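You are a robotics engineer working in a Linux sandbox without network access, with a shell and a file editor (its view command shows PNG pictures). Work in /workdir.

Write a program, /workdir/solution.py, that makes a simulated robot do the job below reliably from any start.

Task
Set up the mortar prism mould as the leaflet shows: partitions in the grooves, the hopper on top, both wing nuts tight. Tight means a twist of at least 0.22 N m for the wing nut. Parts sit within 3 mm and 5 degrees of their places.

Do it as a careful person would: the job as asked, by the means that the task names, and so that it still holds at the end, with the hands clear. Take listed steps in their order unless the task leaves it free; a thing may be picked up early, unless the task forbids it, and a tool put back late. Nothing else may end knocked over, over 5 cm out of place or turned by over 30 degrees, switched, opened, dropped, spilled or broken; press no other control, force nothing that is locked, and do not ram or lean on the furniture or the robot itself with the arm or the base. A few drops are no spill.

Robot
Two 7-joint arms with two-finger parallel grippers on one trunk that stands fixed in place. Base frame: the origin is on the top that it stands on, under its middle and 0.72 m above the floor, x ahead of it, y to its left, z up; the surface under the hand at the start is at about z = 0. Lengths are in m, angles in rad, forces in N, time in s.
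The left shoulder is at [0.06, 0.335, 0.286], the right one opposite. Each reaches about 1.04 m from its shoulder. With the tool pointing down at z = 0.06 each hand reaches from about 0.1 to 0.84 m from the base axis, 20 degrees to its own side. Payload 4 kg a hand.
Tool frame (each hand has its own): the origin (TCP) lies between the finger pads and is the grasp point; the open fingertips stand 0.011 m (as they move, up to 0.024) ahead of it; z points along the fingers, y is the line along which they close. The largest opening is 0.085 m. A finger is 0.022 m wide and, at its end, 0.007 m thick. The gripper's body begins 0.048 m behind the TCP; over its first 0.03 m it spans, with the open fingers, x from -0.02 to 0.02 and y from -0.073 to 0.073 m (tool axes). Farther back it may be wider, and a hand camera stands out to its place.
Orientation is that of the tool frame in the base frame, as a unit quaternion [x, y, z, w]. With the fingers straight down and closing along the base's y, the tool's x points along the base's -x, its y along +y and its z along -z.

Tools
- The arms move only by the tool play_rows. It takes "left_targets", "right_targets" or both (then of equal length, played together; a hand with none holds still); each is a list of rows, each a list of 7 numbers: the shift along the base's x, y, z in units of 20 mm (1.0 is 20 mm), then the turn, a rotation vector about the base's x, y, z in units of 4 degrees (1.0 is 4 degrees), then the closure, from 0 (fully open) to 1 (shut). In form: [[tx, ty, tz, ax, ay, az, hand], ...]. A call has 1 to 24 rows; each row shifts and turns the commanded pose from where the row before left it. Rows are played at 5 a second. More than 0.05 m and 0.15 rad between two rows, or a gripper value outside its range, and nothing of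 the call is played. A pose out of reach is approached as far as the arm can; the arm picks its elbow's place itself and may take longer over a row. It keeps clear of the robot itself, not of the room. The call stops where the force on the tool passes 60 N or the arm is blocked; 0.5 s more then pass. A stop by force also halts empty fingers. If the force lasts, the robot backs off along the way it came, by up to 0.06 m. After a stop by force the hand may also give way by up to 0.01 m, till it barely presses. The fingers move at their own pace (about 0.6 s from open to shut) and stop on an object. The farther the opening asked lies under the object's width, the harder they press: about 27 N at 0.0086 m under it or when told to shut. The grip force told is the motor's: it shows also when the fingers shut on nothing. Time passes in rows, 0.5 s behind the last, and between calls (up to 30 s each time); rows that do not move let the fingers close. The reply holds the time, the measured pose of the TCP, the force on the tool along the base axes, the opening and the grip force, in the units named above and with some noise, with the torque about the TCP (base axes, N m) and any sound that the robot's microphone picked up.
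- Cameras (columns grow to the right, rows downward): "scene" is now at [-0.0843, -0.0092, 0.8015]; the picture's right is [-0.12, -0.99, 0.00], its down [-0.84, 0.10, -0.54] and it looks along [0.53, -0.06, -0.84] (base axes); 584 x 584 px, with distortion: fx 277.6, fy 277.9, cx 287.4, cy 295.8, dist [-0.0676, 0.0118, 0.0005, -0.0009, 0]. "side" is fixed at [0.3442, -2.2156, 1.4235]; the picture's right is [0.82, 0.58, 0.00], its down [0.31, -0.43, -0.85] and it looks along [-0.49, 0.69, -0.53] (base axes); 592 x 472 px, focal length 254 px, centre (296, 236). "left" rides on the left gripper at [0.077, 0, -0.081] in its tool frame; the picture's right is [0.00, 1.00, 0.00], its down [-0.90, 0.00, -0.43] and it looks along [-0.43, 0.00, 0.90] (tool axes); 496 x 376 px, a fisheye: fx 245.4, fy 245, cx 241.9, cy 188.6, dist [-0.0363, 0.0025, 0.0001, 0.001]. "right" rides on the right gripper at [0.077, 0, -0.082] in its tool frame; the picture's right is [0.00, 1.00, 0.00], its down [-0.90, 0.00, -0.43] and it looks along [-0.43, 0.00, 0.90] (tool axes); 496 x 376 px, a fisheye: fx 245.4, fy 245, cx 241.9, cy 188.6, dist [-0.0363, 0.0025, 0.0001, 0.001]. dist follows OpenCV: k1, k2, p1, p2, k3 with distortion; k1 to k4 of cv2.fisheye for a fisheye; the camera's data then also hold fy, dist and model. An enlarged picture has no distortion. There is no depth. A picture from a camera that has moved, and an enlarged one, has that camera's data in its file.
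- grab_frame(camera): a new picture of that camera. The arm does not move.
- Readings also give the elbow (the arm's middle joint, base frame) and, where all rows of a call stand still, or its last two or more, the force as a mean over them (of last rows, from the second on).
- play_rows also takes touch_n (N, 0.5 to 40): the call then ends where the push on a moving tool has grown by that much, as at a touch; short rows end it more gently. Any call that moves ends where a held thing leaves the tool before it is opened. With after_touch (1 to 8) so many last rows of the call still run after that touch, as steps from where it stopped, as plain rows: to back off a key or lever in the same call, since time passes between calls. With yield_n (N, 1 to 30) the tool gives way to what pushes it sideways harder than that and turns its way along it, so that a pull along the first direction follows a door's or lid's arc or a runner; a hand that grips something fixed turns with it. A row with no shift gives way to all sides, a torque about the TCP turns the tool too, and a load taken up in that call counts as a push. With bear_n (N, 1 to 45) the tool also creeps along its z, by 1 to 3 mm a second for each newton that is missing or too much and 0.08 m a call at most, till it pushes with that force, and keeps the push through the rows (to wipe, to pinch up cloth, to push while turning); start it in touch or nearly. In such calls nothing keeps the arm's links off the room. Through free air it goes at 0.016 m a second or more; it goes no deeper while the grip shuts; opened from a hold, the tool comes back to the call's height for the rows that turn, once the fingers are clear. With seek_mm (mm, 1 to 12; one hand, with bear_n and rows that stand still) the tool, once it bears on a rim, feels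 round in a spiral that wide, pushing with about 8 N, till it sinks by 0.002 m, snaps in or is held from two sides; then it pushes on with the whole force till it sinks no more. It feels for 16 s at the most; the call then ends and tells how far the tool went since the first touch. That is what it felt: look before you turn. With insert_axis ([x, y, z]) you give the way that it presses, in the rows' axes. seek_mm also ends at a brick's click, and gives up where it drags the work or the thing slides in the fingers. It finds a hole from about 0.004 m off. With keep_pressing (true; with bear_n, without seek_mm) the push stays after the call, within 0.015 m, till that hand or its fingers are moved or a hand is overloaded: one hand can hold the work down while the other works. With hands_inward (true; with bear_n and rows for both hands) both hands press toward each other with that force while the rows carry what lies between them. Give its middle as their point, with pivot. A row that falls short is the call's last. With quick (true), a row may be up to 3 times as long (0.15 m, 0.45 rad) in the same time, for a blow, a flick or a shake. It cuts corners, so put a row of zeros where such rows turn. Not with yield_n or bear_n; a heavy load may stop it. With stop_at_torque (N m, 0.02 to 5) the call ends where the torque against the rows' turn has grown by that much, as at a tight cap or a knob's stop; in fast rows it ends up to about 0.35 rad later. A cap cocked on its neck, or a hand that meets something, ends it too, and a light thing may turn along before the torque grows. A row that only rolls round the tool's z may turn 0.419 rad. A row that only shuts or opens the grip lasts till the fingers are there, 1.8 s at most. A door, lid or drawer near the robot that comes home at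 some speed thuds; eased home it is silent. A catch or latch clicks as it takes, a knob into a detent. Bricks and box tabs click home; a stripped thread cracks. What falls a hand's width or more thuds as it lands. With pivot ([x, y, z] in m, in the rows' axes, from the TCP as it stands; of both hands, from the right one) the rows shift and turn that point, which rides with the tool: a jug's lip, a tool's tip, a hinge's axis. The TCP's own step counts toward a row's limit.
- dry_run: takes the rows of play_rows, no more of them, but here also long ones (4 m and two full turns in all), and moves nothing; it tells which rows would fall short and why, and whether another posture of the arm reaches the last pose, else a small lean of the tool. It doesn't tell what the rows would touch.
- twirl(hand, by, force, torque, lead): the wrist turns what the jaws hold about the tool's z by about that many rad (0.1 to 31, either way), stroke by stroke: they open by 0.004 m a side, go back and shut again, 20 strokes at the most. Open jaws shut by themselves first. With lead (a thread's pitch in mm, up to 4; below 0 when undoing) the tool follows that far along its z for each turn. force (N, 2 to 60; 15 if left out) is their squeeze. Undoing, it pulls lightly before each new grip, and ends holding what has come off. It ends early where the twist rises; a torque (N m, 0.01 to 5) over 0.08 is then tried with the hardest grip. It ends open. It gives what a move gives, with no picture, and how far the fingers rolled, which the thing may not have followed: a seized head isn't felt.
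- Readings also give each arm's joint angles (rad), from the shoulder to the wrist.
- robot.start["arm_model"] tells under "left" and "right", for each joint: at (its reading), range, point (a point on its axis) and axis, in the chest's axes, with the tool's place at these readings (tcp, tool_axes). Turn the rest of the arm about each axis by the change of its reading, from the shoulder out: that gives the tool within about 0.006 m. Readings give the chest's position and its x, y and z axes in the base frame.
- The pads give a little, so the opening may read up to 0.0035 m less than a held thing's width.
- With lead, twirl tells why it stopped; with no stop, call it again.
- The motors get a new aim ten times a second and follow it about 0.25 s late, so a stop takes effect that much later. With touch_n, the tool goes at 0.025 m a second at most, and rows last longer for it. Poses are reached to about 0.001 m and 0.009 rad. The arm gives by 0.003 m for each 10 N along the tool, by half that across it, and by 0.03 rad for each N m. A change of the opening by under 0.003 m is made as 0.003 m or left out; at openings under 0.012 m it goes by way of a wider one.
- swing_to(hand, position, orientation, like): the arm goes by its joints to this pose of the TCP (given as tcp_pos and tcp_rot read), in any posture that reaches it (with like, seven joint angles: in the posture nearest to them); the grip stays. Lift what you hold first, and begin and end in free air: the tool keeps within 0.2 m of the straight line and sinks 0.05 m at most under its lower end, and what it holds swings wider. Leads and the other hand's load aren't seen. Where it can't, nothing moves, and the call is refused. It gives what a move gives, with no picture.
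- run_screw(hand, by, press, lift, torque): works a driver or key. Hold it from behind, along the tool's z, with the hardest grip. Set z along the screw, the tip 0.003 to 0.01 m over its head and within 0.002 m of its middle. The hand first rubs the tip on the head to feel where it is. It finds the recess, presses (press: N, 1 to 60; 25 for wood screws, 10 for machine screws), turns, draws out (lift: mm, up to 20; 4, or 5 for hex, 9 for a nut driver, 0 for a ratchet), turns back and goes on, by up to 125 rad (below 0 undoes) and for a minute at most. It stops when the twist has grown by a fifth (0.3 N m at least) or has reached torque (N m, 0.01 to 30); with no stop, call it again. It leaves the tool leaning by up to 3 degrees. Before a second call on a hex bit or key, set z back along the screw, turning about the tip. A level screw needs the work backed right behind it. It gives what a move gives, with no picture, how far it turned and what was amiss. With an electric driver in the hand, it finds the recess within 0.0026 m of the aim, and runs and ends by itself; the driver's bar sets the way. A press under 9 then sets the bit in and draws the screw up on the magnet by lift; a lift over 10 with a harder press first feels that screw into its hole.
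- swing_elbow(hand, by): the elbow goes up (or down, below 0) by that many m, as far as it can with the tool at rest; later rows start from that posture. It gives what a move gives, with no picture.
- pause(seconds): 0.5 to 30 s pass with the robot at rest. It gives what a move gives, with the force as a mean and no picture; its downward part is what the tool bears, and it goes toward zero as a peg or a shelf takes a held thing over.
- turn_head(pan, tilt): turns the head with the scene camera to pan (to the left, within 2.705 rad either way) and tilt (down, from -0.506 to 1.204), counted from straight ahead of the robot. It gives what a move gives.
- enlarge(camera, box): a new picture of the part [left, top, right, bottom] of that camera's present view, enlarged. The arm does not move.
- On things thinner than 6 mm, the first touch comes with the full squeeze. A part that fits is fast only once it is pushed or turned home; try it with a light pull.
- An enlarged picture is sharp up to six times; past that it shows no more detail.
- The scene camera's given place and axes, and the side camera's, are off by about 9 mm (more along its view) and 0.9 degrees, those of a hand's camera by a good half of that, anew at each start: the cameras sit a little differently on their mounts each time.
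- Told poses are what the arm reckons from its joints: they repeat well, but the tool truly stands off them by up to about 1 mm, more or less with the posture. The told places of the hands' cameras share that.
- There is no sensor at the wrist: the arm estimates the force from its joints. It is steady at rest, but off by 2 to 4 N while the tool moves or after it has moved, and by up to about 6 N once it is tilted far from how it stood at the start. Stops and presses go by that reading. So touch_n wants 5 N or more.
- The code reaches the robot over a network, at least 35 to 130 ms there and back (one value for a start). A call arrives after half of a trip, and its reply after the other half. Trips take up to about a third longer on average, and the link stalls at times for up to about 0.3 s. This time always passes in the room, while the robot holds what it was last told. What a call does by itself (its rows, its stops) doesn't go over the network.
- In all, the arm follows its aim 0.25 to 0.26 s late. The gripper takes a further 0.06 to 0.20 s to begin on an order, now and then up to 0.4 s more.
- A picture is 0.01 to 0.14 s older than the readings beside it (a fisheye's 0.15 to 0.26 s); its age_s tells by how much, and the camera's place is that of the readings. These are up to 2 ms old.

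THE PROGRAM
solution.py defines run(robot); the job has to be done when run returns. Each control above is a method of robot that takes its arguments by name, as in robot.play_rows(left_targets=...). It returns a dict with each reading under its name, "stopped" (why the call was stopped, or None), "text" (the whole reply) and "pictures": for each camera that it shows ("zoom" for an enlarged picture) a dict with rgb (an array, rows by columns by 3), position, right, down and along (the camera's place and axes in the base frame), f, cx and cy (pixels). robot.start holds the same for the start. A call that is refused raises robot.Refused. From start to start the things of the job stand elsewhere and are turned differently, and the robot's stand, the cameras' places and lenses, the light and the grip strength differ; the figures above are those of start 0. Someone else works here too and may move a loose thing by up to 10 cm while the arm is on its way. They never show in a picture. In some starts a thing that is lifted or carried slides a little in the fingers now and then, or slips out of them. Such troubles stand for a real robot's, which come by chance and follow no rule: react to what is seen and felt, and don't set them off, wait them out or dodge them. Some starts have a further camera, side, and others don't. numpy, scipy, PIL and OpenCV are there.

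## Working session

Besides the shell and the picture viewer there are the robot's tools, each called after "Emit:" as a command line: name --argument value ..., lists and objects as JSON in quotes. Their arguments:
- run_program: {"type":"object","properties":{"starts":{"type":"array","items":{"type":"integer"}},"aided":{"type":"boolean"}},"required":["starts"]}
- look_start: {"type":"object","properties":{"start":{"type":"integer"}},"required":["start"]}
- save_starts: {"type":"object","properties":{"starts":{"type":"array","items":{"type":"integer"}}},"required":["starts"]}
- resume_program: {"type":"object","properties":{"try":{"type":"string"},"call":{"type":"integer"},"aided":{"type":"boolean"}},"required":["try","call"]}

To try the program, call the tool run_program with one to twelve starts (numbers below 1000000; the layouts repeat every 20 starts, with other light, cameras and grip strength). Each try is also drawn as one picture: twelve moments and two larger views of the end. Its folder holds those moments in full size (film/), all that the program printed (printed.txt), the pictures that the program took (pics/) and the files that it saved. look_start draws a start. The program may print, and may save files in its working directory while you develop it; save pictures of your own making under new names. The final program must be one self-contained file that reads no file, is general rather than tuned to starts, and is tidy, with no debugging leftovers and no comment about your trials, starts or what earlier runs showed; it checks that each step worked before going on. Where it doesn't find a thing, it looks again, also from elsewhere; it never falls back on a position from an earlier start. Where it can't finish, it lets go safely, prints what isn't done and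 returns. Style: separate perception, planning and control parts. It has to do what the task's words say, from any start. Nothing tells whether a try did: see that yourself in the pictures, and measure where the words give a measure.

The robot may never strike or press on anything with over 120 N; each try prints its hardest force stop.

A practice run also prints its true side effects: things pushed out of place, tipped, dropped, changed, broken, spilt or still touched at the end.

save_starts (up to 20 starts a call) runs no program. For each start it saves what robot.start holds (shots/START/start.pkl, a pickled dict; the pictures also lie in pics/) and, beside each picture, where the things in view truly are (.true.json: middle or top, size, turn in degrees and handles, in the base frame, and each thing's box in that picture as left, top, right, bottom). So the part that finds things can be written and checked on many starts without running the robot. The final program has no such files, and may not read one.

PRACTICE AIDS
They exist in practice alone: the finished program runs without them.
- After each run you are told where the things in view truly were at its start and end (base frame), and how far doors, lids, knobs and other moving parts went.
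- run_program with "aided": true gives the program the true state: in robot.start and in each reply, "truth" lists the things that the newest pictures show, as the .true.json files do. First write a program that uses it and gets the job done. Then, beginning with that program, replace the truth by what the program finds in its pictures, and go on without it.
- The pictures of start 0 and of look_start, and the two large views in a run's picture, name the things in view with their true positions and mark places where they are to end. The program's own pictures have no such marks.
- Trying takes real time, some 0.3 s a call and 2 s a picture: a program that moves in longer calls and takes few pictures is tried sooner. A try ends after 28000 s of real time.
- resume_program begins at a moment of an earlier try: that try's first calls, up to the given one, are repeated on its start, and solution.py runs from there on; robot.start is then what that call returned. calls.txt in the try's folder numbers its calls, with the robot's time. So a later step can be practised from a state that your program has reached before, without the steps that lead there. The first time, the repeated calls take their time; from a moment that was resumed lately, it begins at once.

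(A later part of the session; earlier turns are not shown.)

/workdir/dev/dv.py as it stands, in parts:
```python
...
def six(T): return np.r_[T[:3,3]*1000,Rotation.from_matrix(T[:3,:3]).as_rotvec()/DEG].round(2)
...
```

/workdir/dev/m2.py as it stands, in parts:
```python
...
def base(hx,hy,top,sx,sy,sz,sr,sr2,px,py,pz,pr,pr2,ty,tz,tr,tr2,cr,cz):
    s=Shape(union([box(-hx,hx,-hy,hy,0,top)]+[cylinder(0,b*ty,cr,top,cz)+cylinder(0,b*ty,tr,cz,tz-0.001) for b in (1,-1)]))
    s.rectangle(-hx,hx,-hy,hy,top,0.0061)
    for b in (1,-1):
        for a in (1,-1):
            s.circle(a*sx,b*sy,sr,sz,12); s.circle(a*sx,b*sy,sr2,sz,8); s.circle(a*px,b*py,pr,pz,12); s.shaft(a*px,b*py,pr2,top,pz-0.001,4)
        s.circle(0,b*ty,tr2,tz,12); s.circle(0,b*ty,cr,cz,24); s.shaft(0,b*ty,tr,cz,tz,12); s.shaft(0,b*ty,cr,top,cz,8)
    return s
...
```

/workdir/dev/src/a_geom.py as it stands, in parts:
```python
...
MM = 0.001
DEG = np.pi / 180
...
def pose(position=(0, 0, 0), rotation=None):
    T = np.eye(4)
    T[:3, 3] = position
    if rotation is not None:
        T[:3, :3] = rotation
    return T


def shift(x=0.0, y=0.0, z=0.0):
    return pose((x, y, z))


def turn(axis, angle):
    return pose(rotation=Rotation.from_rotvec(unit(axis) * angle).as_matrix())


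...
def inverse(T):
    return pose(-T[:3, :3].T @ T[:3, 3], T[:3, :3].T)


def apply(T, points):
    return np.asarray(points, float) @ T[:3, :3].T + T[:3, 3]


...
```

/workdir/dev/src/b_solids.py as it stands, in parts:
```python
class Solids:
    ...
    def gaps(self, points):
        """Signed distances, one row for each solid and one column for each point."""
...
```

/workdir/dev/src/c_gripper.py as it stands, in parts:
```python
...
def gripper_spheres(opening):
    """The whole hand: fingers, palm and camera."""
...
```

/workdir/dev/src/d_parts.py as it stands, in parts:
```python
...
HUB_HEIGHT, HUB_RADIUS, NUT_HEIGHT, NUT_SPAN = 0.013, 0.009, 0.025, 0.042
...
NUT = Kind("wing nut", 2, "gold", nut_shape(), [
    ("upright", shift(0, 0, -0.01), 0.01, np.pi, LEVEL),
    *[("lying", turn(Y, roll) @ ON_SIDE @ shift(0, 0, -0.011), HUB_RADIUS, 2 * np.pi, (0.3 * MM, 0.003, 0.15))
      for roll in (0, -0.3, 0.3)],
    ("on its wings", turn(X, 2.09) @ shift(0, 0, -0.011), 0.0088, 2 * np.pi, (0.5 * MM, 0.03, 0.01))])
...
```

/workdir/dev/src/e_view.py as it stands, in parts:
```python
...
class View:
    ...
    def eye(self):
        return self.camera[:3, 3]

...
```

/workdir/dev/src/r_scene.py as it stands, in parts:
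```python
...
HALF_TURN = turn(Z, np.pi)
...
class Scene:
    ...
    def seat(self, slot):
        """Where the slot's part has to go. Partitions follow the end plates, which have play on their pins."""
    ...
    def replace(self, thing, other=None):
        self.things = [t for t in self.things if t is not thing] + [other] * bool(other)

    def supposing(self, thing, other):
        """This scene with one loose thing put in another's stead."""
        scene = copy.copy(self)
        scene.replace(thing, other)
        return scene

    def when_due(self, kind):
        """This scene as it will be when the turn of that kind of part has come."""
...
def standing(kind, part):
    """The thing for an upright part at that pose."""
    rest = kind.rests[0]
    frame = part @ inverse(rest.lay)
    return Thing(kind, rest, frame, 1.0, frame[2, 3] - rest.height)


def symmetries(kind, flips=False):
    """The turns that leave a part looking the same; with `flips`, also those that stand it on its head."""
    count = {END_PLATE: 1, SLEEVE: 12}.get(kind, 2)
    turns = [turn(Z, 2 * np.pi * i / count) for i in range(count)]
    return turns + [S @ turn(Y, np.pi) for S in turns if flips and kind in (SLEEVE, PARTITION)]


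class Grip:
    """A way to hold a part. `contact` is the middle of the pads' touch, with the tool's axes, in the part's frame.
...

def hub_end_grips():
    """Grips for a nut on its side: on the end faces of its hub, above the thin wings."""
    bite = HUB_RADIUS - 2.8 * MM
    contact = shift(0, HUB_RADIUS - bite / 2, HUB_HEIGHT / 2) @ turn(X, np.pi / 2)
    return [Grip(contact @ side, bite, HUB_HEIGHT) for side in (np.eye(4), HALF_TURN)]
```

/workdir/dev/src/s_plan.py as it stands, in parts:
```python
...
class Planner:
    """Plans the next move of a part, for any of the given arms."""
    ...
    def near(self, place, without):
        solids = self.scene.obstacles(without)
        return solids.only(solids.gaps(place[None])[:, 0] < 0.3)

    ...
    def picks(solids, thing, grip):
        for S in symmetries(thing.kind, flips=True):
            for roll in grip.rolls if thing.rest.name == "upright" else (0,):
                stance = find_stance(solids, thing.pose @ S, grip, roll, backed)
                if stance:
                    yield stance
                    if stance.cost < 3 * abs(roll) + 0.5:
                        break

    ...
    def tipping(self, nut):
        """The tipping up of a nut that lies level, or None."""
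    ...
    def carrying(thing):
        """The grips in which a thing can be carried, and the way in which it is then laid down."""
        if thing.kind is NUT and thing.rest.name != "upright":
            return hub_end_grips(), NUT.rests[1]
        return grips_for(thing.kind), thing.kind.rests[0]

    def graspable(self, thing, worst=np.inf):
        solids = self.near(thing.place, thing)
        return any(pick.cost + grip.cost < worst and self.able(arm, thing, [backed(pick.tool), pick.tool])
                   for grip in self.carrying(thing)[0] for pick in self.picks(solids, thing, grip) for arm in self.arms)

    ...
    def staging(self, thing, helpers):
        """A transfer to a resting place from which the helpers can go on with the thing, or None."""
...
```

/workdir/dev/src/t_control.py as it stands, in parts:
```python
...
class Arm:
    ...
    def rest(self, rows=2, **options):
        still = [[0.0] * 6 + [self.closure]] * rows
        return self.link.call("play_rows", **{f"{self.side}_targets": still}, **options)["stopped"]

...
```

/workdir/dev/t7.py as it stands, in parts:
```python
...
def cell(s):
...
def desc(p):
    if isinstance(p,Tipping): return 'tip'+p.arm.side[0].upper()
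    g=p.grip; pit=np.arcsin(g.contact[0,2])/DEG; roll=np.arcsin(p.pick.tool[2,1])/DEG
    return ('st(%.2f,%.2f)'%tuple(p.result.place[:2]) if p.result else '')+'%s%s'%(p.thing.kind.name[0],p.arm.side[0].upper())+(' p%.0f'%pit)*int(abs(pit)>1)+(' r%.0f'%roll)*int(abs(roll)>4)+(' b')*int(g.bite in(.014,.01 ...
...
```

```bash
cd /workdir/dev; cat src/t_control.py src/v_survey.py hooks.py p8.py dv.py t7.py both.sh plib.py p7.py show.py
```

```text
# ======================================================================
# Control: one arm with its gripper and camera
# ======================================================================


class Setback(Exception):
    """A step did not go as planned."""


class Link:
    """The connection to the robot, with its newest readings."""

    def __init__(self, robot):
        self.robot, self.readings = robot, dict(robot.start)

    def call(self, name, **arguments):
        try:
            reply = getattr(self.robot, name)(**arguments)
        except self.robot.Refused as refusal:
            raise Setback(f"{name} was refused: {refusal}") from None
        self.readings.update(reply)
        return reply


class Arm:
    def __init__(self, link, side):
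        self.link, self.side = link, side
        start = link.robot.start
        chest = pose(start["chest position"], np.array(start["chest axes"]).T)
        self.kinematics = Kinematics(start["arm_model"][side], chest)
        self.mount = Mount()
        self.lens = View(start["pictures"][side], Mount())
        self.lens_in_tool = inverse(self.pose) @ self.lens.told
        self.closure = 1 - min(self.opening / FULL_OPENING, 1)
        self.load, self.other = None, None

    def reading(self, name):
        return self.link.readings[f"{self.side}_{name}"]

    @property
    def pose(self):
        return pose(self.reading("tcp_pos"), Rotation.from_quat(self.reading("tcp_rot")).as_matrix())

    @property
    def joints(self):
        return np.array(self.reading("joint angles"))

    @property
    def opening(self):
        return float(np.clip(self.reading("opening"), 0, FULL_OPENING))

    @property
    def force(self):
        return np.array(self.reading("ft_force"))

    def rows_to(self, poses):
        rows, last = [], self.pose
        for T in poses:
            rows.append([*(T[:3, 3] - last[:3, 3]) / 0.02, *rotation_between(last, T) / (4 * DEG), self.closure])
            last = T
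        return [[float(v) for v in row] for row in rows]

    def play(self, poses, **options):
        """Lead the tool through the poses. Returns why it stopped early, if it did."""
        for first in range(0, len(poses), 24):
            part = poses[first:first + 24]
            reply = self.link.call("play_rows", **{f"{self.side}_targets": self.rows_to(part)}, **options)
            if reply["stopped"]:
                return reply["stopped"]
        return None

    def set_opening(self, opening):
        self.closure = float(np.clip(1 - opening / FULL_OPENING, 0, 1))
        self.rest(1)

    def rest(self, rows=2, **options):
        still = [[0.0] * 6 + [self.closure]] * rows
        return self.link.call("play_rows", **{f"{self.side}_targets": still}, **options)["stopped"]

    def move(self, goal, step=0.03, **options):
        return self.play(straight(self.pose, goal, step=step), **options)

    def follow(self, route):
        stopped = self.play(route.before)
        if route.swing and not stopped:
            T, joints = route.swing
            stopped = self.link.call("swing_to", hand=self.side, position=T[:3, 3].tolist(), like=joints.tolist(),
                                     orientation=Rotation.from_matrix(T[:3, :3]).as_quat().tolist())["stopped"]
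        stopped = stopped or self.play(route.after)
        if stopped:
            raise Setback(f"the {self.side} arm was stopped: {stopped}")

    def links(self):
        """The arm from its foot to its wrist, as spheres."""
        centres, radii, _ = link_spheres(self.kinematics, self.joints[None])
        x, y, z = self.kinematics.shoulder
        return Spheres(centres[0], radii) + Spheres(lattice([x], [y], np.linspace(0.03, z, 7)), 0.05)

    def hand(self):
        """The hand and what it holds, as spheres in the tool frame."""
        return gripper_spheres(self.opening) + (self.load or Spheres())

    def body(self):
        return self.links() + self.hand().at(self.pose)

    def view(self, picture):
        return View(picture, self.mount, gripper_solids(self.opening).at(self.pose), self.links() + self.other.body())

    def look_around(self):
        """A whole picture from the hand's camera."""
        return self.view(self.link.call("grab_frame", camera=self.side)["pictures"][self.side])

    def look(self, points, margin=8):
        """An enlarged picture of the points from the hand's camera."""
        pixels = self.lens.project(points, self.pose @ self.lens_in_tool @ self.mount.error)
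        size = np.array([self.lens.width, self.lens.height])
        pixels = np.clip(pixels, 0, size)
        low, high = pixels.min(axis=0) - margin, pixels.max(axis=0) + margin
        half = np.clip((high - low).max() / 2, 42, 170)
        middle = np.clip((low + high) / 2, half, size - half)
        frame = [int(v) for v in (*(middle - half), *(middle + half))]
        picture = self.link.call("enlarge", camera=self.side, box=frame)["pictures"]["zoom"]
        return self.view(picture)


def downward(x, y, z, yaw):
    """The tool pointing down; at yaw 0 its camera is on the side of the base's +x."""
    return flat_pose(x, y, z, yaw) @ DOWN


class Cell:
    """The two arms and the scene that they work in."""

    def __init__(self, robot):
        self.link, self.scene = Link(robot), Scene()
        self.left, self.right = self.arms = Arm(self.link, "left"), Arm(self.link, "right")
        self.left.other, self.right.other = self.right, self.left

    def router(self, arm, without=()):
        return Router(arm.kinematics, self.scene.solids(without), arm.other.body(), arm.hand())

    def go(self, arm, goals, then=()):
        """Travel to one of the goals: an early one, by a short route, if possible without a swing."""
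        router = self.router(arm)
        for swings in (False, True):
            best = None
            for rank, goal in enumerate(goals):
                if best and best[0] < 2 * rank + len(straight(arm.pose, goal)):
                    continue
                route = router.route(arm.joints, arm.pose, goal, then, swings)
                if route and (not best or 2 * rank + len(route) < best[0]):
                    best = 2 * rank + len(route), route, goal
            if best:
                arm.follow(best[1])
                return best[2]
        raise Setback(f"the {arm.side} arm finds no clear way")

    def hover(self, arm, x, y, z, yaw):
        """Bring the tool to about that place, pointing down, and let it come to rest."""
        inward = -np.sign(y - self.scene.base.place[1])
        self.go(arm, [downward(x + dx, y + inward * dy, z, yaw + turned * DEG)
                      for dy in (0, 0.04, 0.08) for dx in (0, 0.05) for turned in (0, -15, 15, -30, 30)])
        arm.rest(1)

    def first_look(self):
        pictures = self.link.robot.start["pictures"]
        self.start_views = [arm.view(pictures[arm.side]) for arm in self.arms]
        views = self.start_views + [View(pictures["scene"], Mount(), None, self.left.body() + self.right.body())]
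        self.scene.room = BenchMap(views).room().grown(0.01)
        bases = [poses[0] for view in views for poses in find_by_colour(view, BASE)]
        base = max(bases, key=lambda thing: thing.score)
        base.frame = flat_pose(*base.place, wrap(yaw_of(base.frame), np.pi))
        self.scene.base = base

    def calibrate(self, arm):
        """Fit the camera's mount, and the base plate, to three close views of the plate."""
        base, views = self.scene.base, []
        for yaw in (np.pi, np.pi / 2, 0):
            self.hover(arm, *base.place[:2], 0.19, yaw)
            views.append(arm.look(base.points, margin=20))
        found = [poses[0] for view in views for poses in find_by_colour(view, BASE) if poses[0].score > 0.85]
        if found and base.score < 1:
            yaw = np.mean([wrap(yaw_of(thing.frame), np.pi) for thing in found])
            base.frame = flat_pose(*np.mean([thing.place for thing in found], axis=0), yaw)
        for reach in (0.008, 0.003):
            base = base.fitted(views, reach, mount=arm.mount)
        self.scene.base = base
        return base

    def survey(self):
        views = []
        for arm, steps in ((self.right, (-0.38, -0.19, 0)), (self.left, (0.4, 0.2, 0))):
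            x, y, _ = self.scene.base.place
            if arm is self.right:
                self.hover(self.left, x, y + 0.4, 0.28, np.pi)
            for step in steps:
                self.hover(arm, x, y + step, 0.28, np.pi)
                views.append(arm.look_around())
            self.calibrate(arm)
            for step in steps[::-1]:
                self.hover(arm, x, y + step, 0.28, 0)
                views.append(arm.look_around())
        return views


import pickle, time
np.set_printoptions(precision=4,suppress=True,linewidth=200)
def six(T): return np.r_[T[:3,3]*1000,Rotation.from_matrix(T[:3,:3]).as_rotvec()/DEG].round(2)
LOG=open('log.txt','w'); NOW={'t':0,'n':0}
def say(*a): print('%4d %6.1f'%(NOW['n'],NOW['t']),*a,file=LOG,flush=True)
_call=Link.call
def call(self,name,**k):
    NOW['n']+=1
    r=_call(self,name,**k); NOW['t']=r.get('time_s',NOW['t'])
    extra=[l[:110] for l in r.get('text','').split('\n') if l and not l.startswith(('left','right','chest','head','time_s','picture'))]
    if r.get('stopped') or (extra and name not in('grab_frame','enlarge')): say('  !',name,*extra)
    return r
Link.call=call
def slim(v): return dict(rgb=v.rgb,told=v.told,f=v.f,centre=v.centre,model=v.model,dist=v.dist,blinds=(v.blinds.poses,v.blinds.halves,v.blinds.rounds),arms=(v.arms.centres,v.arms.radii),error=v.mount.error,mount=id(v.mount))
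_follow=Arm.follow
def follow(self,route):
    _follow(self,route); say('  go',self.side,self.pose[:3,3],'yaw',round(yaw_of(self.pose)/DEG),'tilt',round(180-tilt_of(self.pose)/DEG),'n',len(route.before)+len(route.after),'SWING'*bool(route.swing),self.joints.round(1))
Arm.follow=follow
def run(robot):
    import traceback
    try:
        c=Cell(robot); c.first_look(); say('base',six(c.scene.base.frame))
        cal=c.calibrate
        def calibrate(arm):
            b=cal(arm); say('cal',six(b.frame),b.score,six(arm.mount.error)); return b
        c.calibrate=calibrate
        vs=c.survey()
        st={k:v for k,v in c.link.readings.items() if k not in('pictures','truth','text')}
        pickle.dump(dict(views=[slim(v) for v in c.start_views+vs],base=c.scene.base.frame,readings=st,truth=robot.start.get('truth')),open('survey.pkl','wb'))
    except Exception: say(traceback.format_exc())
import glob,pickle,json,time
exec(''.join(open(f).read() for f in sorted(glob.glob('/workdir/dev/src/[a-y]_*.py'))))
from util import start,truth,save,grid
np.set_printoptions(precision=4,suppress=True,linewidth=170)
def ortho(v,T,x0,x1,y0,y1,z=0,res=0.0005,gridstep=None):
    xs=np.arange(x0,x1,res); ys=np.arange(y1,y0,-res)
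    P=np.stack(np.broadcast_arrays(xs[None,:],ys[:,None],z),-1)
    im=sample(v.rgb,v.project(apply(T,P))).copy()
    if gridstep:
        for x in np.arange(np.ceil(x0/gridstep),x1/gridstep)*gridstep:
            for y in np.arange(np.ceil(y0/gridstep),y1/gridstep)*gridstep:
                cv2.circle(im,(round((x-x0)/res),round((y1-y)/res)),1 if abs(x)>1e-6 and abs(y)>1e-6 else 2,(0,255,255),-1)
    return im
def draw(v,items,k=1,others=None):
    im=cv2.resize(v.rgb,None,fx=k,fy=k,interpolation=cv2.INTER_CUBIC)
    for sh,T in items:
        p=apply(T,sh.edges(apply(inverse(T),v.eye))[:,:3])
        s=v.sees(p,sh.solids.grown(-0.3*MM).at(T)+(others or Solids()))
        for u in (v.project(p[s])+0.5)*k-0.5: cv2.circle(im,tuple(np.round(u*16).astype(int)),8,(0,255,255),-1,cv2.LINE_AA,4)
    return im
def six(T): return np.r_[T[:3,3]*1000,Rotation.from_matrix(T[:3,:3]).as_rotvec()/DEG].round(2)
def load(run,name,mount=None,blinds=None):
    d=glob.glob(f'/workdir/runs/{run:03d}_*')[0] if isinstance(run,int) else run
    f=glob.glob(f'{d}/pics/{name:03d}_*.png')[0]
    p=json.load(open(f[:-4]+'.json')); p['rgb']=cv2.imread(f)[...,::-1].copy()
    return View(p,mount or Mount(),blinds)
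def unslim(d,mounts={}):
    v=View.__new__(View); v.rgb=d['rgb']; v.height,v.width=v.rgb.shape[:2]; v.told=d['told']
    v.mount=mounts.setdefault((d['mount'],d['error'].tobytes()),Mount()); v.mount.error=d['error']
    v.blinds=Solids(*d['blinds']); v.arms=Spheres(*d['arms']); v.f=d['f']; v.centre=d['centre']; v.model=d['model']; v.dist=d['dist']
    v.smooth=cv2.GaussianBlur(v.rgb.astype(np.float32),(0,0),0.7); v.tone=np.log(v.smooth+25); return v
def survey(s):
    d=pickle.load(open(sorted(glob.glob(f'/workdir/runs/*_start{s}/survey.pkl'))[-1],'rb'))
    d['views']=[unslim(v) for v in d['views']]; return d
from dv import *
from t2 import FakeLink
import sys,os
def cell(s):
    d=survey(s); st=start(s); L=FakeLink(st); arms=[Arm(L,h) for h in('left','right')]; arms[0].other,arms[1].other=arms[1],arms[0]
    sc=Scene(); sc.base=Thing(BASE,BASE.rests[0],d['base']); vs=d['views'][2:]
    f=f'/tmp/scene{s}.pkl'
    if not os.path.exists(f):
        m=BenchMap(vs); sc.room=m.room().grown(0.005); th=find_parts(vs,sc.base,sc.fixed(),sc.wanted())
        sp=m.elbow_room(union(t.solids for t in th if t.kind in(HOPPER,SLEEVE,NUT)))
        pickle.dump((sc.room.__dict__,[(PARTS.index(t.kind),t.kind.rests.index(t.rest),t.frame,t.score,t.ground) for t in th],sp),open(f,'wb'))
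    r,th,sp=pickle.load(open(f,'rb')); sc.room=Solids(**r); sc.things=[Thing(PARTS[a],PARTS[a].rests[b],*c) for a,b,*c in th]; sc.spots,sc.elbow_room=sp
    for a,sg in zip(arms,(1,-1)):
        T=flat_pose(sc.base.place[0],sc.base.place[1]+sg*.4,.3,0)@DOWN
        q=Router(a.kinematics,sc.room,Spheres([(9,9,9)],0),gripper_spheres(.085)).postures(T)[0]
        c,r,_=link_spheres(a.kinematics,q[None]); a.parked_body=Spheres(c[0],r)+gripper_spheres(.085).at(T)
    return sc,arms
def desc(p):
    if isinstance(p,Tipping): return 'tip'+p.arm.side[0].upper()
    g=p.grip; pit=np.arcsin(g.contact[0,2])/DEG; roll=np.arcsin(p.pick.tool[2,1])/DEG
    return ('st(%.2f,%.2f)'%tuple(p.result.place[:2]) if p.result else '')+'%s%s'%(p.thing.kind.name[0],p.arm.side[0].upper())+(' p%.0f'%pit)*int(abs(pit)>1)+(' r%.0f'%roll)*int(abs(roll)>4)+(' b')*int(g.bite in(.014,.01) and p.thing.kind is not NUT)+(' x')*int(abs(g.contact[0,3])>.001)+(' c%.1f'%p.cost)*int(p.cost>3.5)
if __name__=='__main__':
  for s in map(int,sys.argv[1:]):
    sc,arms=cell(s); P=Planner(sc,arms); out=[]; t0=time.time()
    for t in list(sc.things):
        if t.kind in (SLEEVE,NUT) and not Planner(sc.when_due(t.kind),arms).graspable(t,2.5):
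            p=P.staging(t,arms); out.append('early '+(desc(p) if p else 'NONE'))
            if p: sc.replace(t,p.result)
    for kind in PARTS:
        while sc.vacant(kind):
            cand=[t for t in sc.things if t.kind is kind]
            p=cheapest(P.direct(t) for t in cand) or next((p for p in (P.staging(t,arms) for t in cand if t.rest.name!='flat') if p),None)
            if not p: out.append('NONE '+kind.name); sc.replace(cand[0]); sl=sc.vacant(kind)[0]; sl.thing=standing(kind,sc.seat(sl)); continue
            out.append(desc(p)); sc.replace(p.thing,p.result)
            if not p.result: p.slot.thing=standing(kind,sc.seat(p.slot))
    print(s,'%.0fs'%(time.time()-t0),'|'.join(out),flush=True)
(python3 $1 0 1 2 3 4 5 6 7 8 9 > /tmp/a.txt 2>&1 &  python3 $1 10 11 12 13 14 15 16 17 18 19 > /tmp/b.txt 2>&1; wait); cat /tmp/a.txt /tmp/b.txt
def corners(sh,T): return apply(T,sh.points)
FLAT=[.004,.004,.002,.02,.02,.04]
def calibrate(s,a,yaws):
    vs=[]
    for dx,dy,yaw in yaws:
        T=down(TB[0,3]+dx,TB[1,3]+dy,0.18,yaw); s.go(a,T); s.still(a,1); vs.append(a.look(corners(BASE,TB)))
    for reach in (0.006,0.002):
        f=fit_shape(vs,BASE,TB,[.004,.004,1e-4,1e-4,1e-4,.02],reach,mount=a.mount)
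    say('cal',six(inverse(TB)@f.pose),f.support,six(a.mount.error),a.mount.error.tolist()); return f.pose
def locate(s,a,sh,T,flip=False,others=None):
    v=a.look(corners(sh,T)); best=None
    for F in ([np.eye(4),turn(Z,np.pi)] if flip else [np.eye(4)]):
        f=fit_shape([v],sh,T@F,[.002,.002,.001,.02,.01,.02],0.002,others); say(' locate',six(inverse(T@F)@f.pose),round(f.support,2),f.sigma*1000)
        if best is None or f.support>best.support: best=f
    return best.pose
def insert(s,a,sh,I,goal,depth,Tb,others,ref=None):
    a.load=covering_spheres(sh.solids,0.01).at(I); H=moved(goal,(0,0,depth+0.012)); s.go(a,moved(H,(0,0,.07))@inverse(I)); s.move(a,H@inverse(I)); a.load=None; s.still(a,2)
    v=a.look(np.vstack([corners(sh,H),corners(sh,goal)]))
    f=fit_shape([v],sh,a.pose@I,[.002,.002,.002,.01,.02,.01],0.004); say(' inhand',six(inverse(a.pose@I)@f.pose),round(f.support,2),f.sigma*1000)
    I=inverse(a.pose)@f.pose
    b=fit_shape([v],BASE,Tb,[.001,.001,.0005,.002,.002,.005],0.002,sh.solids.at(f.pose)+others); say(' base',six(inverse(Tb)@b.pose),round(b.support,2),b.sigma*1000)
    G=b.pose@inverse(Tb)@goal@inverse(I)
    s.move(a,moved(G,(0,0,depth+0.007))); s.move(a,moved(G,(0,0,depth+0.003)))
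    s.move(a,moved(G,(0,0,-0.003)),0.004,touch_n=8); say(' left',six(inverse(goal)@a.pose@I))
    if a.pose[2,3]-G[2,3]>0.003:
        s.still(a,2,bear_n=10,seek_mm=3); say(' left',six(inverse(goal)@a.pose@I))
        s.move(a,moved(a.pose,(0,0,G[2,3]-a.pose[2,3]-0.003)),0.004,touch_n=8); say(' left',six(inverse(goal)@a.pose@I))
def tr(robot):
    t=robot.grab_frame(camera='right')['truth']
    say('   truth',[(x['centre'],x['yaw'],x['tilt'],x['foot_top_z']) for x in t if 'nut' in x['name'] and distance(pose(x['centre']),shift(.46,-.234,0))>.03])
def setup(robot):
    s=P(robot); a=s.arms['right']; a.mount.error=small_motion(np.r_[np.array([-0.94,3.25,-1.57])*MM,np.array([-.36,-.34,-.05])*DEG])
    Tb=TB@small_motion([-.0001,.00115,0,0,0,.16*DEG])
    s.solids+=box(-.09,.09,-.094,.094,0,.052).at(Tb)+SHAPES['hopper'].solids.at(Tb@shift(0,0,0.052)@turn(Z,90*DEG))
    return s,a,Tb,SHAPES['wing nut']
def lying(x,y,yaw): return flat_pose(x,y,.009,yaw*DEG)@turn(X,90*DEG)@shift(0,0,-.0125)
def run(robot):
    s,a,Tb,N=setup(robot)
    T=lying(.503,.003,148)
    s.jaw(a,0.036); s.go(a,down(0.47,-0.02,0.12,148)); s.still(a,1)
    v=a.look(corners(N,T)); f=fit_shape([v],N,T,[.002,1e-4,.002,1e-3,.05,.15],0.003); say('nut',six(inverse(T)@f.pose),f.support); T=f.pose
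    # axial: tool z = -y_nut, tool y = z_nut
    for sg in (1,-1):
        G=T@pose((0,0,0.0105),np.array([[sg,0,0],[0,0,sg],[0,-1,0]]).T)@shift(0,0,-(tip_ahead(0.017)-0.006))
        if angle_between(G,a.pose)<1.6: break
    say('det',np.linalg.det(G[:3,:3]))
    s.go(a,moved(G,(0,0,.04)),[G]); s.move(a,G,touch_n=10); s.jaw(a,0); I=inverse(a.pose)@T; s.move(a,moved(G,(0,0,.11))); s.still(a,1)
    v=a.look(corners(N,a.pose@I)); f=fit_shape([v],N,a.pose@I,[.002,.001,.002,.03,.03,.1],0.003); say('nut in hand',six(inverse(a.pose@I)@f.pose),f.support)
    T=lying(.38,-.39,150); Pl=T@inverse(I)
    s.go(a,moved(Pl,(0,0,.04)),[Pl]); s.move(a,moved(Pl,(0,0,-.001)),touch_n=6); tr(robot); s.jaw(a,0.036); s.move(a,moved(a.pose,(0,0,.05))); tr(robot)
    al,th=25*DEG,68*DEG
    # camera on the wing side: tool x = z_nut
    R=pose((0,0,0),np.array([[0,0,1],[-1,0,0],[0,-1,0]]).T)
    def span(T): return T@shift(0,-0.0075,0.018)@R@turn(Y,-al)@shift(-PAD_HALF_WIDTH,0,-tip_ahead(0.042))
    G=span(T); say('tool z',G[:3,2],'nut z',T[:3,2]); s.jaw(a,0.056)
    s.go(a,G@shift(0,0,-.06)); s.still(a,1)
    v=a.look(corners(N,T)); f=fit_shape([v],N,T,[.002,1e-4,.002,1e-3,.05,.15],0.003); say('nut',six(inverse(T)@f.pose),f.support); T=f.pose
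    G=span(T); say('gap',s.router(a).hand_gap([G])); s.move(a,G@shift(0,0,-.008)); s.move(a,G); s.jaw(a,0); I=inverse(a.pose)@T; a.look(corners(N,T))
    rim=T@shift(0,-.009,0); path=[moved(rim@turn(X,-th*k/8)@shift(0,.009,0),(0,0,.0015))@inverse(I) for k in range(1,9)]
    say('gap',s.router(a).hand_gap(path),s.router(a).follows(a.joints,path))
    a.play(path); s.rep('tipped',a,path[-1]); tr(robot); s.jaw(a,0.056); tr(robot); s.move(a,moved(a.pose,(0,0,.05)))
    U=rim@turn(X,-np.pi/2)@shift(0,.009,0); U=flat_pose(*U[:2,3],0,yaw_of(U))
    s.jaw(a,0.034); s.go(a,U@shift(0,0,.09)@DOWN); s.still(a,1)
    v=a.look(corners(N,U)); f=fit_shape([v],N,U,[.003,.003,1e-4,1e-3,1e-3,.1],0.006); say('upright',six(inverse(U)@f.pose),f.support); T=f.pose
    G=T@shift(0,0,0.003+tip_ahead(0.018))@DOWN
    s.go(a,moved(G,(0,0,.03)),[G]); s.move(a,G,touch_n=10); s.jaw(a,0); I=inverse(a.pose)@T; s.move(a,moved(G,(0,0,.13)))
    H=down(*apply(Tb,(0,-STUD_Y,0))[:2],STUD_TOP+0.012+I[2,3],110)
    s.go(a,H); s.still(a,2); tr(robot)
    v=a.look(np.vstack([corners(N,a.pose@I),corners(N,moved(a.pose@I,(0,0,-.05)))]))
    f=fit_shape([v],N,a.pose@I,[.002,.0005,.001,.01,.01,.02],0.003); say('nut in hand',six(inverse(a.pose)@f.pose),f.support,f.sigma*1000)
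    I=inverse(a.pose)@f.pose
    S=Shape(cylinder(0,0,.004,0,STUD_TOP-MM)+cylinder(0,0,SLEEVE_RADIUS,.058,.084)); S.circle(0,0,.0031,STUD_TOP,12); S.shaft(0,0,.004,.084,STUD_TOP,8)
    Ts=Tb@shift(0,-STUD_Y,0); b=fit_shape([v],S,Ts,[.001,.001,.0003,1e-4,1e-4,1e-4],0.002,N.solids.at(f.pose)); say('stud',six(inverse(Ts)@b.pose),b.support,b.sigma*1000)
    G=moved(a.pose,apply(b.pose,(0,0,STUD_TOP))-f.pose[:3,3]); say('G',G[:3,3],a.joints)
    s.move(a,moved(G,(0,0,.007))); s.move(a,moved(G,(0,0,.003))); s.move(a,moved(G,(0,0,-.007)),0.003,touch_n=6); tr(robot)
    T0=a.pose
    for k in range(18):
        if k: a.set_opening(0)
        w=a.opening; m0=a.reading('moment')[2]
        if w<.01: return
        T=a.pose; r=a.play([T@turn(Z,np.pi*(i+1)/10) for i in range(10)],bear_n=4,stop_at_torque=0.25); s.rep(f'turn {k} w={w} m0={m0} rot={rotation_between(T,a.pose)[2]/DEG:.0f}',a); tr(robot)
        if r: break
        a.set_opening(0.054); T=a.pose; T[:2,3]=T0[:2,3]; a.play([T@turn(Z,-np.pi*(i+1)/8) for i in range(8)])
    s.still(a,3); say(a.joints)
    for k in range(14):
        T=a.pose; a.play([T@turn(Z,.1)]); s.still(a,3); tr(robot)
import sys,glob,cv2,numpy as np
run=glob.glob(f'/workdir/runs/{int(sys.argv[1]):03d}_*')[0]
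fs=sorted(f for f in glob.glob(run+'/pics/*.png') if '000_' not in f)
sel=[fs[int(i)] for i in sys.argv[2:]] or fs
sz=496 if len(sel)<=3 else 400 if len(sel)<=6 else 320
n=3 if len(sel)<=6 else 4
ims=[]
for f in sel:
    im=cv2.imread(f); k=sz/max(im.shape[:2]); im=cv2.resize(im,None,fx=k,fy=k,interpolation=cv2.INTER_AREA); o=np.zeros((sz,sz,3),np.uint8); o[:im.shape[0],:im.shape[1]]=im[:sz,:sz]
    cv2.putText(o,f'{fs.index(f)}:'+f.split('/')[-1][:3],(3,14),0,0.5,(0,255,255),1); ims.append(o)
n=min(n,len(ims))
while len(ims)%n: ims.append(ims[0]*0)
cv2.imwrite('/workdir/pics/a.png',np.vstack([np.hstack(ims[i:i+n]) for i in range(0,len(ims),n)])); print(len(fs))
```

```bash
cd /workdir/dev; export OMP_NUM_THREADS=1; cat > /tmp/x.py <<'E'
from t7 import *
for s in (3,4,6,7,16,17):
    sc,arms=cell(s); P=Planner(sc,arms)
    print('L',s,'base',six(sc.base.frame))
    for t in sc.things:
        if t.kind is NUT:
            loc=inverse(sc.base.frame)@t.frame
            print(' nut',t.rest.name,six(loc),'ground',t.ground,'score %.2f'%t.score,'graspable',P.graspable(t),P.graspable(t,2.5), 'tip',bool(P.tipping(t)))
            if not P.graspable(t,2.5):
                sol=P.near(t.place,t)
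                for g in P.carrying(t)[0]:
                    for S in symmetries(NUT):
                        tool=t.pose@S@g.tool; sh=gripper_spheres(g.width)
                        gp=sol.gaps(apply(tool,sh.centres))-sh.radii; i,j=np.unravel_index(gp.argmin(),gp.shape)
                        print('    toolz',tool[2,2].round(2),'gap',(gp.min()*1000).round(1),'solid',sol.halves[i],'sphere',sh.centres[j],'low',((apply(tool,sh.centres)[:,2]-sh.radii).min()*1000).round(1))
E
python3 - < /tmp/x.py
```

```text
L 3 base [282.68 -90.99  -0.    -0.     0.     0.1 ]
 nut lying [147.28 109.86   8.71   2.36  17.82  -9.64] ground 0.0 score 0.84 graspable True True tip True
 nut lying [115.32 -85.41   8.85   1.24  -1.5   80.49] ground 0.0 score 0.74 graspable False False tip False
    toolz -1.0 gap -0.2 solid [0.1    0.145  0.0057] sphere [-0.011  -0.014   0.0245] low 11.3
    toolz 1.0 gap -4.7 solid [0.1    0.145  0.0057] sphere [ 0.011  -0.014   0.0245] low -199.2
    toolz -1.0 gap -0.2 solid [0.1    0.145  0.0057] sphere [0.011  0.014  0.0245] low 11.3
    toolz 1.0 gap -4.7 solid [0.1    0.145  0.0057] sphere [-0.011   0.014   0.0245] low -195.6
L 4 base [332.34 -92.04  -0.     0.    -0.    -0.04]
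 nut lying [128.84  96.49   8.99   1.52   4.53 -42.3 ] ground 0.0 score 0.78 graspable True True tip False
 nut lying [115.23 -51.54   9.29   2.44  -2.37  92.25] ground 0.0 score 0.69 graspable False False tip False
    toolz -1.0 gap 0.0 solid [0.1    0.145  0.0057] sphere [-0.011  -0.014   0.0245] low 11.5
    toolz 1.0 gap -3.7 solid [0.1    0.145  0.0057] sphere [-0.011  -0.014   0.0245] low -199.8
    toolz -1.0 gap 0.0 solid [0.1    0.145  0.0057] sphere [0.011  0.014  0.0245] low 11.5
    toolz 1.0 gap -3.7 solid [0.1    0.145  0.0057] sphere [0.011  0.014  0.0245] low -193.7
L 6 base [283.21 -43.91   0.    -0.     0.     0.37]
 nut lying [168.99 111.11   8.89  -4.3   -9.06 -56.68] ground 0.0 score 0.79 graspable True True tip False
 nut lying [  43.94 -163.73    8.79   -5.16    0.14  172.96] ground 0.0 score 0.76 graspable False False tip False
    toolz -0.94 gap -5.3 solid [0.004 0.004 0.047] sphere [ 0.02   0.025 -0.083] low 7.5
    toolz 0.94 gap 8.2 solid [0.1    0.145  0.0057] sphere [-0.011   0.014   0.0245] low -181.5
    toolz -0.94 gap -5.3 solid [0.004 0.004 0.047] sphere [-0.02  -0.025 -0.083] low 7.5
    toolz 0.94 gap 8.2 solid [0.1    0.145  0.0057] sphere [ 0.011  -0.014   0.0245] low -206.4
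L 7 base [333.85 -91.16  -0.    -0.    -0.    -0.16]
 nut lying [188.09  45.78   9.31   0.95   0.97 -89.44] ground 0.0 score 0.91 graspable False False tip False
    toolz -1.0 gap -0.2 solid [0.02   0.2245 0.155 ] sphere [ 0.0065 -0.0576 -0.0667] low 11.9
    toolz 1.0 gap 8.2 solid [0.02   0.2245 0.155 ] sphere [ 0.005  -0.0135  0.0025] low -195.7
    toolz -1.0 gap -0.2 solid [0.02   0.2245 0.155 ] sphere [-0.0065  0.0576 -0.0667] low 11.9
    toolz 1.0 gap 8.2 solid [0.02   0.2245 0.155 ] sphere [-0.005   0.0135  0.0025] low -198.2
 nut lying [170.49 -56.44   8.95   0.26   2.47 -15.41] ground 0.0 score 0.85 graspable True True tip False
L 16 base [333.75 -93.03   0.    -0.    -0.    -0.22]
 nut lying [182.07 122.5    9.34  -1.32   1.55  77.72] ground 0.0 score 0.79 graspable True True tip False
 nut lying [122.15 -35.06   9.21   0.9   -1.35  66.95] ground 0.0 score 0.78 graspable False False tip False
    toolz -1.0 gap 0.8 solid [0.1    0.145  0.0057] sphere [-0.011  -0.014   0.0245] low 11.7
    toolz 1.0 gap 0.9 solid [0.1    0.145  0.0057] sphere [ 0.011  -0.014   0.0245] low -198.6
    toolz -1.0 gap 0.8 solid [0.1    0.145  0.0057] sphere [0.011  0.014  0.0245] low 11.7
    toolz 1.0 gap 0.9 solid [0.1    0.145  0.0057] sphere [-0.011   0.014   0.0245] low -195.5
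L 17 base [333.23 -42.91  -0.    -0.     0.    -0.45]
 nut lying [128.14 -55.18   9.06   2.14   8.93 -27.58] ground 0.0 score 0.78 graspable True True tip False
 nut lying [119.95 114.69   8.83   3.48 -15.51  29.37] ground 0.0 score 0.76 graspable False False tip False
    toolz -0.96 gap 1.0 solid [0.1    0.145  0.0057] sphere [-0.011  -0.014   0.0245] low 8.4
    toolz 0.96 gap 2.3 solid [0.1    0.145  0.0057] sphere [ 0.011  -0.014   0.0245] low -206.7
    toolz -0.96 gap 1.0 solid [0.1    0.145  0.0057] sphere [0.011  0.014  0.0245] low 8.4
    toolz 0.96 gap 2.3 solid [0.1    0.145  0.0057] sphere [-0.011   0.014   0.0245] low -185.6
```

View /workdir/start0/pics/000_scene.png

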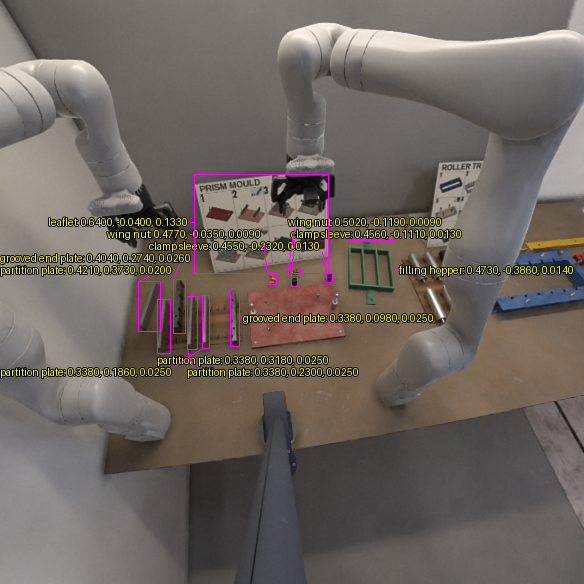

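```bash
cd /workdir/dev; export OMP_NUM_THREADS=1; python3 - <<'E'
import re
p='src/r_scene.py'; s=open(p).read()
i=s.index('def hub_end_grips'); 
s=s[:i]+'''def hub_end_grips():
    """Grips for a nut on its side: on the end faces of its hub, above the thin wings."""
    axis, grips = shift(0, 0, HUB_HEIGHT / 2) @ turn(X, np.pi / 2), []
    for bite, pitch, rolls in ((6, 0, [0]), *((4, pitch, [0, -8, 8, -16, 16]) for pitch in (0, -10, 10))):
        contact = axis @ turn(Y, pitch * DEG) @ shift(0, 0, bite / 2 * MM - HUB_RADIUS)
        grips += [Grip(contact @ side, bite * MM, HUB_HEIGHT, 0.3 * (6 - bite) + abs(pitch) / 20, np.array(rolls) * DEG)
                  for side in (np.eye(4), HALF_TURN)]
    return grips
'''
open(p,'w').write(s)
p='src/s_plan.py'; s=open(p).read()
s=s.replace('''            for roll in grip.rolls if thing.rest.name == "upright" else (0,):''','''            for roll in grip.rolls:''')
open(p,'w').write(s)
E
(python3 t7.py 3 4 6 > /tmp/a.txt 2>&1 & python3 t7.py 7 16 17 > /tmp/b.txt 2>&1; wait); cat /tmp/a.txt /tmp/b.txt; grep -h "left the tool" ../runs/*/log.txt | head -5; grep -h -o "stopped.*" ../runs/*/log.txt | sed 's/[0-9.]\+/N/g' | cut -c1-100 | sort | uniq -c | sort -rn | head
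```

```text
3 19s early st(0.06,-0.14)wL r-16 c4.6|eR p-35 b c3.7|eL p-25 r32 b c7.0|pL|pL p-12|pL|pL p12 r12|hR|sR|sL|tipL|wL|st(0.06,-0.14)wL|tipL|wL
4 8s eR p-35|eL p-35|pL|pL|pL|pL p-12 r-15|hR|sR|sR|st(0.48,-0.31)wR|tipR|wR|st(0.14,-0.08)wR r16 c4.4|tipL|wR
6 13s eR p-35 b c5.6|eL p-25 c5.6|pL|pL p-12 r-4|pL r-10|pL p-25 r-10|hR p-12|sR|sL|st(0.41,-0.27)wR|tipR|wR|NONE wing nut
7 14s eR p-35|eL p-35 r-13 b c7.1|pL r8|pL|pL|pL p-12 r7|hR|sR p-12 b|sL p-12 b c3.6|st(0.50,-0.31)wR r-8 c3.5|tipR|wR|st(0.14,0.13)wR|tipR|wR
16 9s eR p-35|eL p-35 r35 c5.2|pL|pL|pL|pL r8|hR p-12|sR|sL|st(0.43,-0.33)wR|tipR|wR|st(0.16,0.11)wR r16 c3.8|tipR|wR
17 10s eL p-35|eL p-35|pL r4|pL p-12|pL|pL p-12|hR|sR|sL|st(0.41,-0.29)wR|tipR|wR|st(0.12,0.13)wR r15 c6.0|tipR|wR
41 move [0.4076 0.2755 0.0733] err [ -2.3   1.5 -71.8] [-1.48 -1.25  1.3 ] F [1.  1.5 4.4] [-0.03, 0.23, -0.08] w 0.0 22.1 t 67.7 stopped in row 3 (left hand): the held thing left the tool; the commanded pose is now the measured one
11 move [0.4109 0.274  0.0975] err [  1.9   0.6 -10.8] [-0.17 -0.   -0.19] F [ 1.4 -0.7  1.5] [-0.07, 0.16, -0.08] w 0.0 21.8 t 76.4 stopped in row 4 (left hand): the held thing left the tool; the commanded pose is now the measured one
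19 move [0.4854 0.2759 0.0796] err [2.5 1.5 7.9] [ 0.46 -0.23  0.12] F [ 1.6 -0.8  4.2] [0.1, 0.12, 0.15] w 0.0 21.8 t 86.3 stopped in row 1 (left hand): the held thing left the tool; the commanded pose is now the measured one
57 jaw [ 0.4568 -0.2472  0.0325] err [0. 0. 0.] [0. 0. 0.] F [ 1.2 -1.5 -0.9] [0.22, 0.26, 0.13] w 0.0 22.9 t 320.0 stopped in row 1 (right hand): the held thing left the tool; the commanded pose is now the measured one
8 turn 1 w=0.0068 m0=0.14 rot=-15 [ 0.3338 -0.2179  0.1185] err [0. 0. 0.] [0. 0. 0.] F [1.  0.2 0.6] [-0.04, 0.09, 0.01] w 0.0 23.2 t 371.2 stopped in row 2 (right hand): the held thing left the tool; the commanded pose is now the measured one
     11 stopped in row N (right hand): the force on the tool changed by as much as was asked; the commanded 
      5 stopped in row N (left hand): the force on the tool changed by as much as was asked; the commanded p
      3 stopped in row N (right hand): the held thing left the tool; the commanded pose is now the measured 
      3 stopped in row N (left hand): the held thing left the tool; the commanded pose is now the measured o
      2 stopped in row N (left hand): it sank and bears again, or is held from two sides; the commanded pose
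      1 stopped: the grip shut on nothing
      1 stopped in row N (left hand): the force on the tool passed its limit at N N (the readings are from a
```

```bash
cd /workdir/dev; export OMP_NUM_THREADS=1; cat > /tmp/x.py <<'E'
from t7 import *
sc,arms=cell(6); sc=sc.when_due(NUT); P=Planner(sc,arms)
for t in sc.things:
    print(t.kind.name,t.place,P.graspable(t,2.5))
    p=P.staging(t,arms); print(p and desc(p))
    if p:
        sc2=sc.supposing(t,None); sc2.steps=[[copy.copy(x) for x in st] for st in sc.steps]
        for k in (0,1):
            for sl in sc2.steps[4]: sl.thing=None
            sl=sc2.steps[4][k]; sl.thing=standing(NUT,sc2.seat(sl)); P2=Planner(sc2,arms); u=sc2.things[0]
            print(k,P2.graspable(u),P2.graspable(u,2.5),P2.staging(u,arms))
E
python3 - < /tmp/x.py
```

```text
wing nut [0.4515 0.0683 0.0089] True
st(0.41,-0.27)wR
0 False False None
1 True True <dv.Transfer object at 0x7fdec722a720>
wing nut [ 0.3282 -0.2074  0.0088] True
st(0.41,-0.27)wL p10 r-8 x c5.3
0 True True <dv.Transfer object at 0x7fdec722ac30>
1 True True <dv.Transfer object at 0x7fdec722ab10>
```

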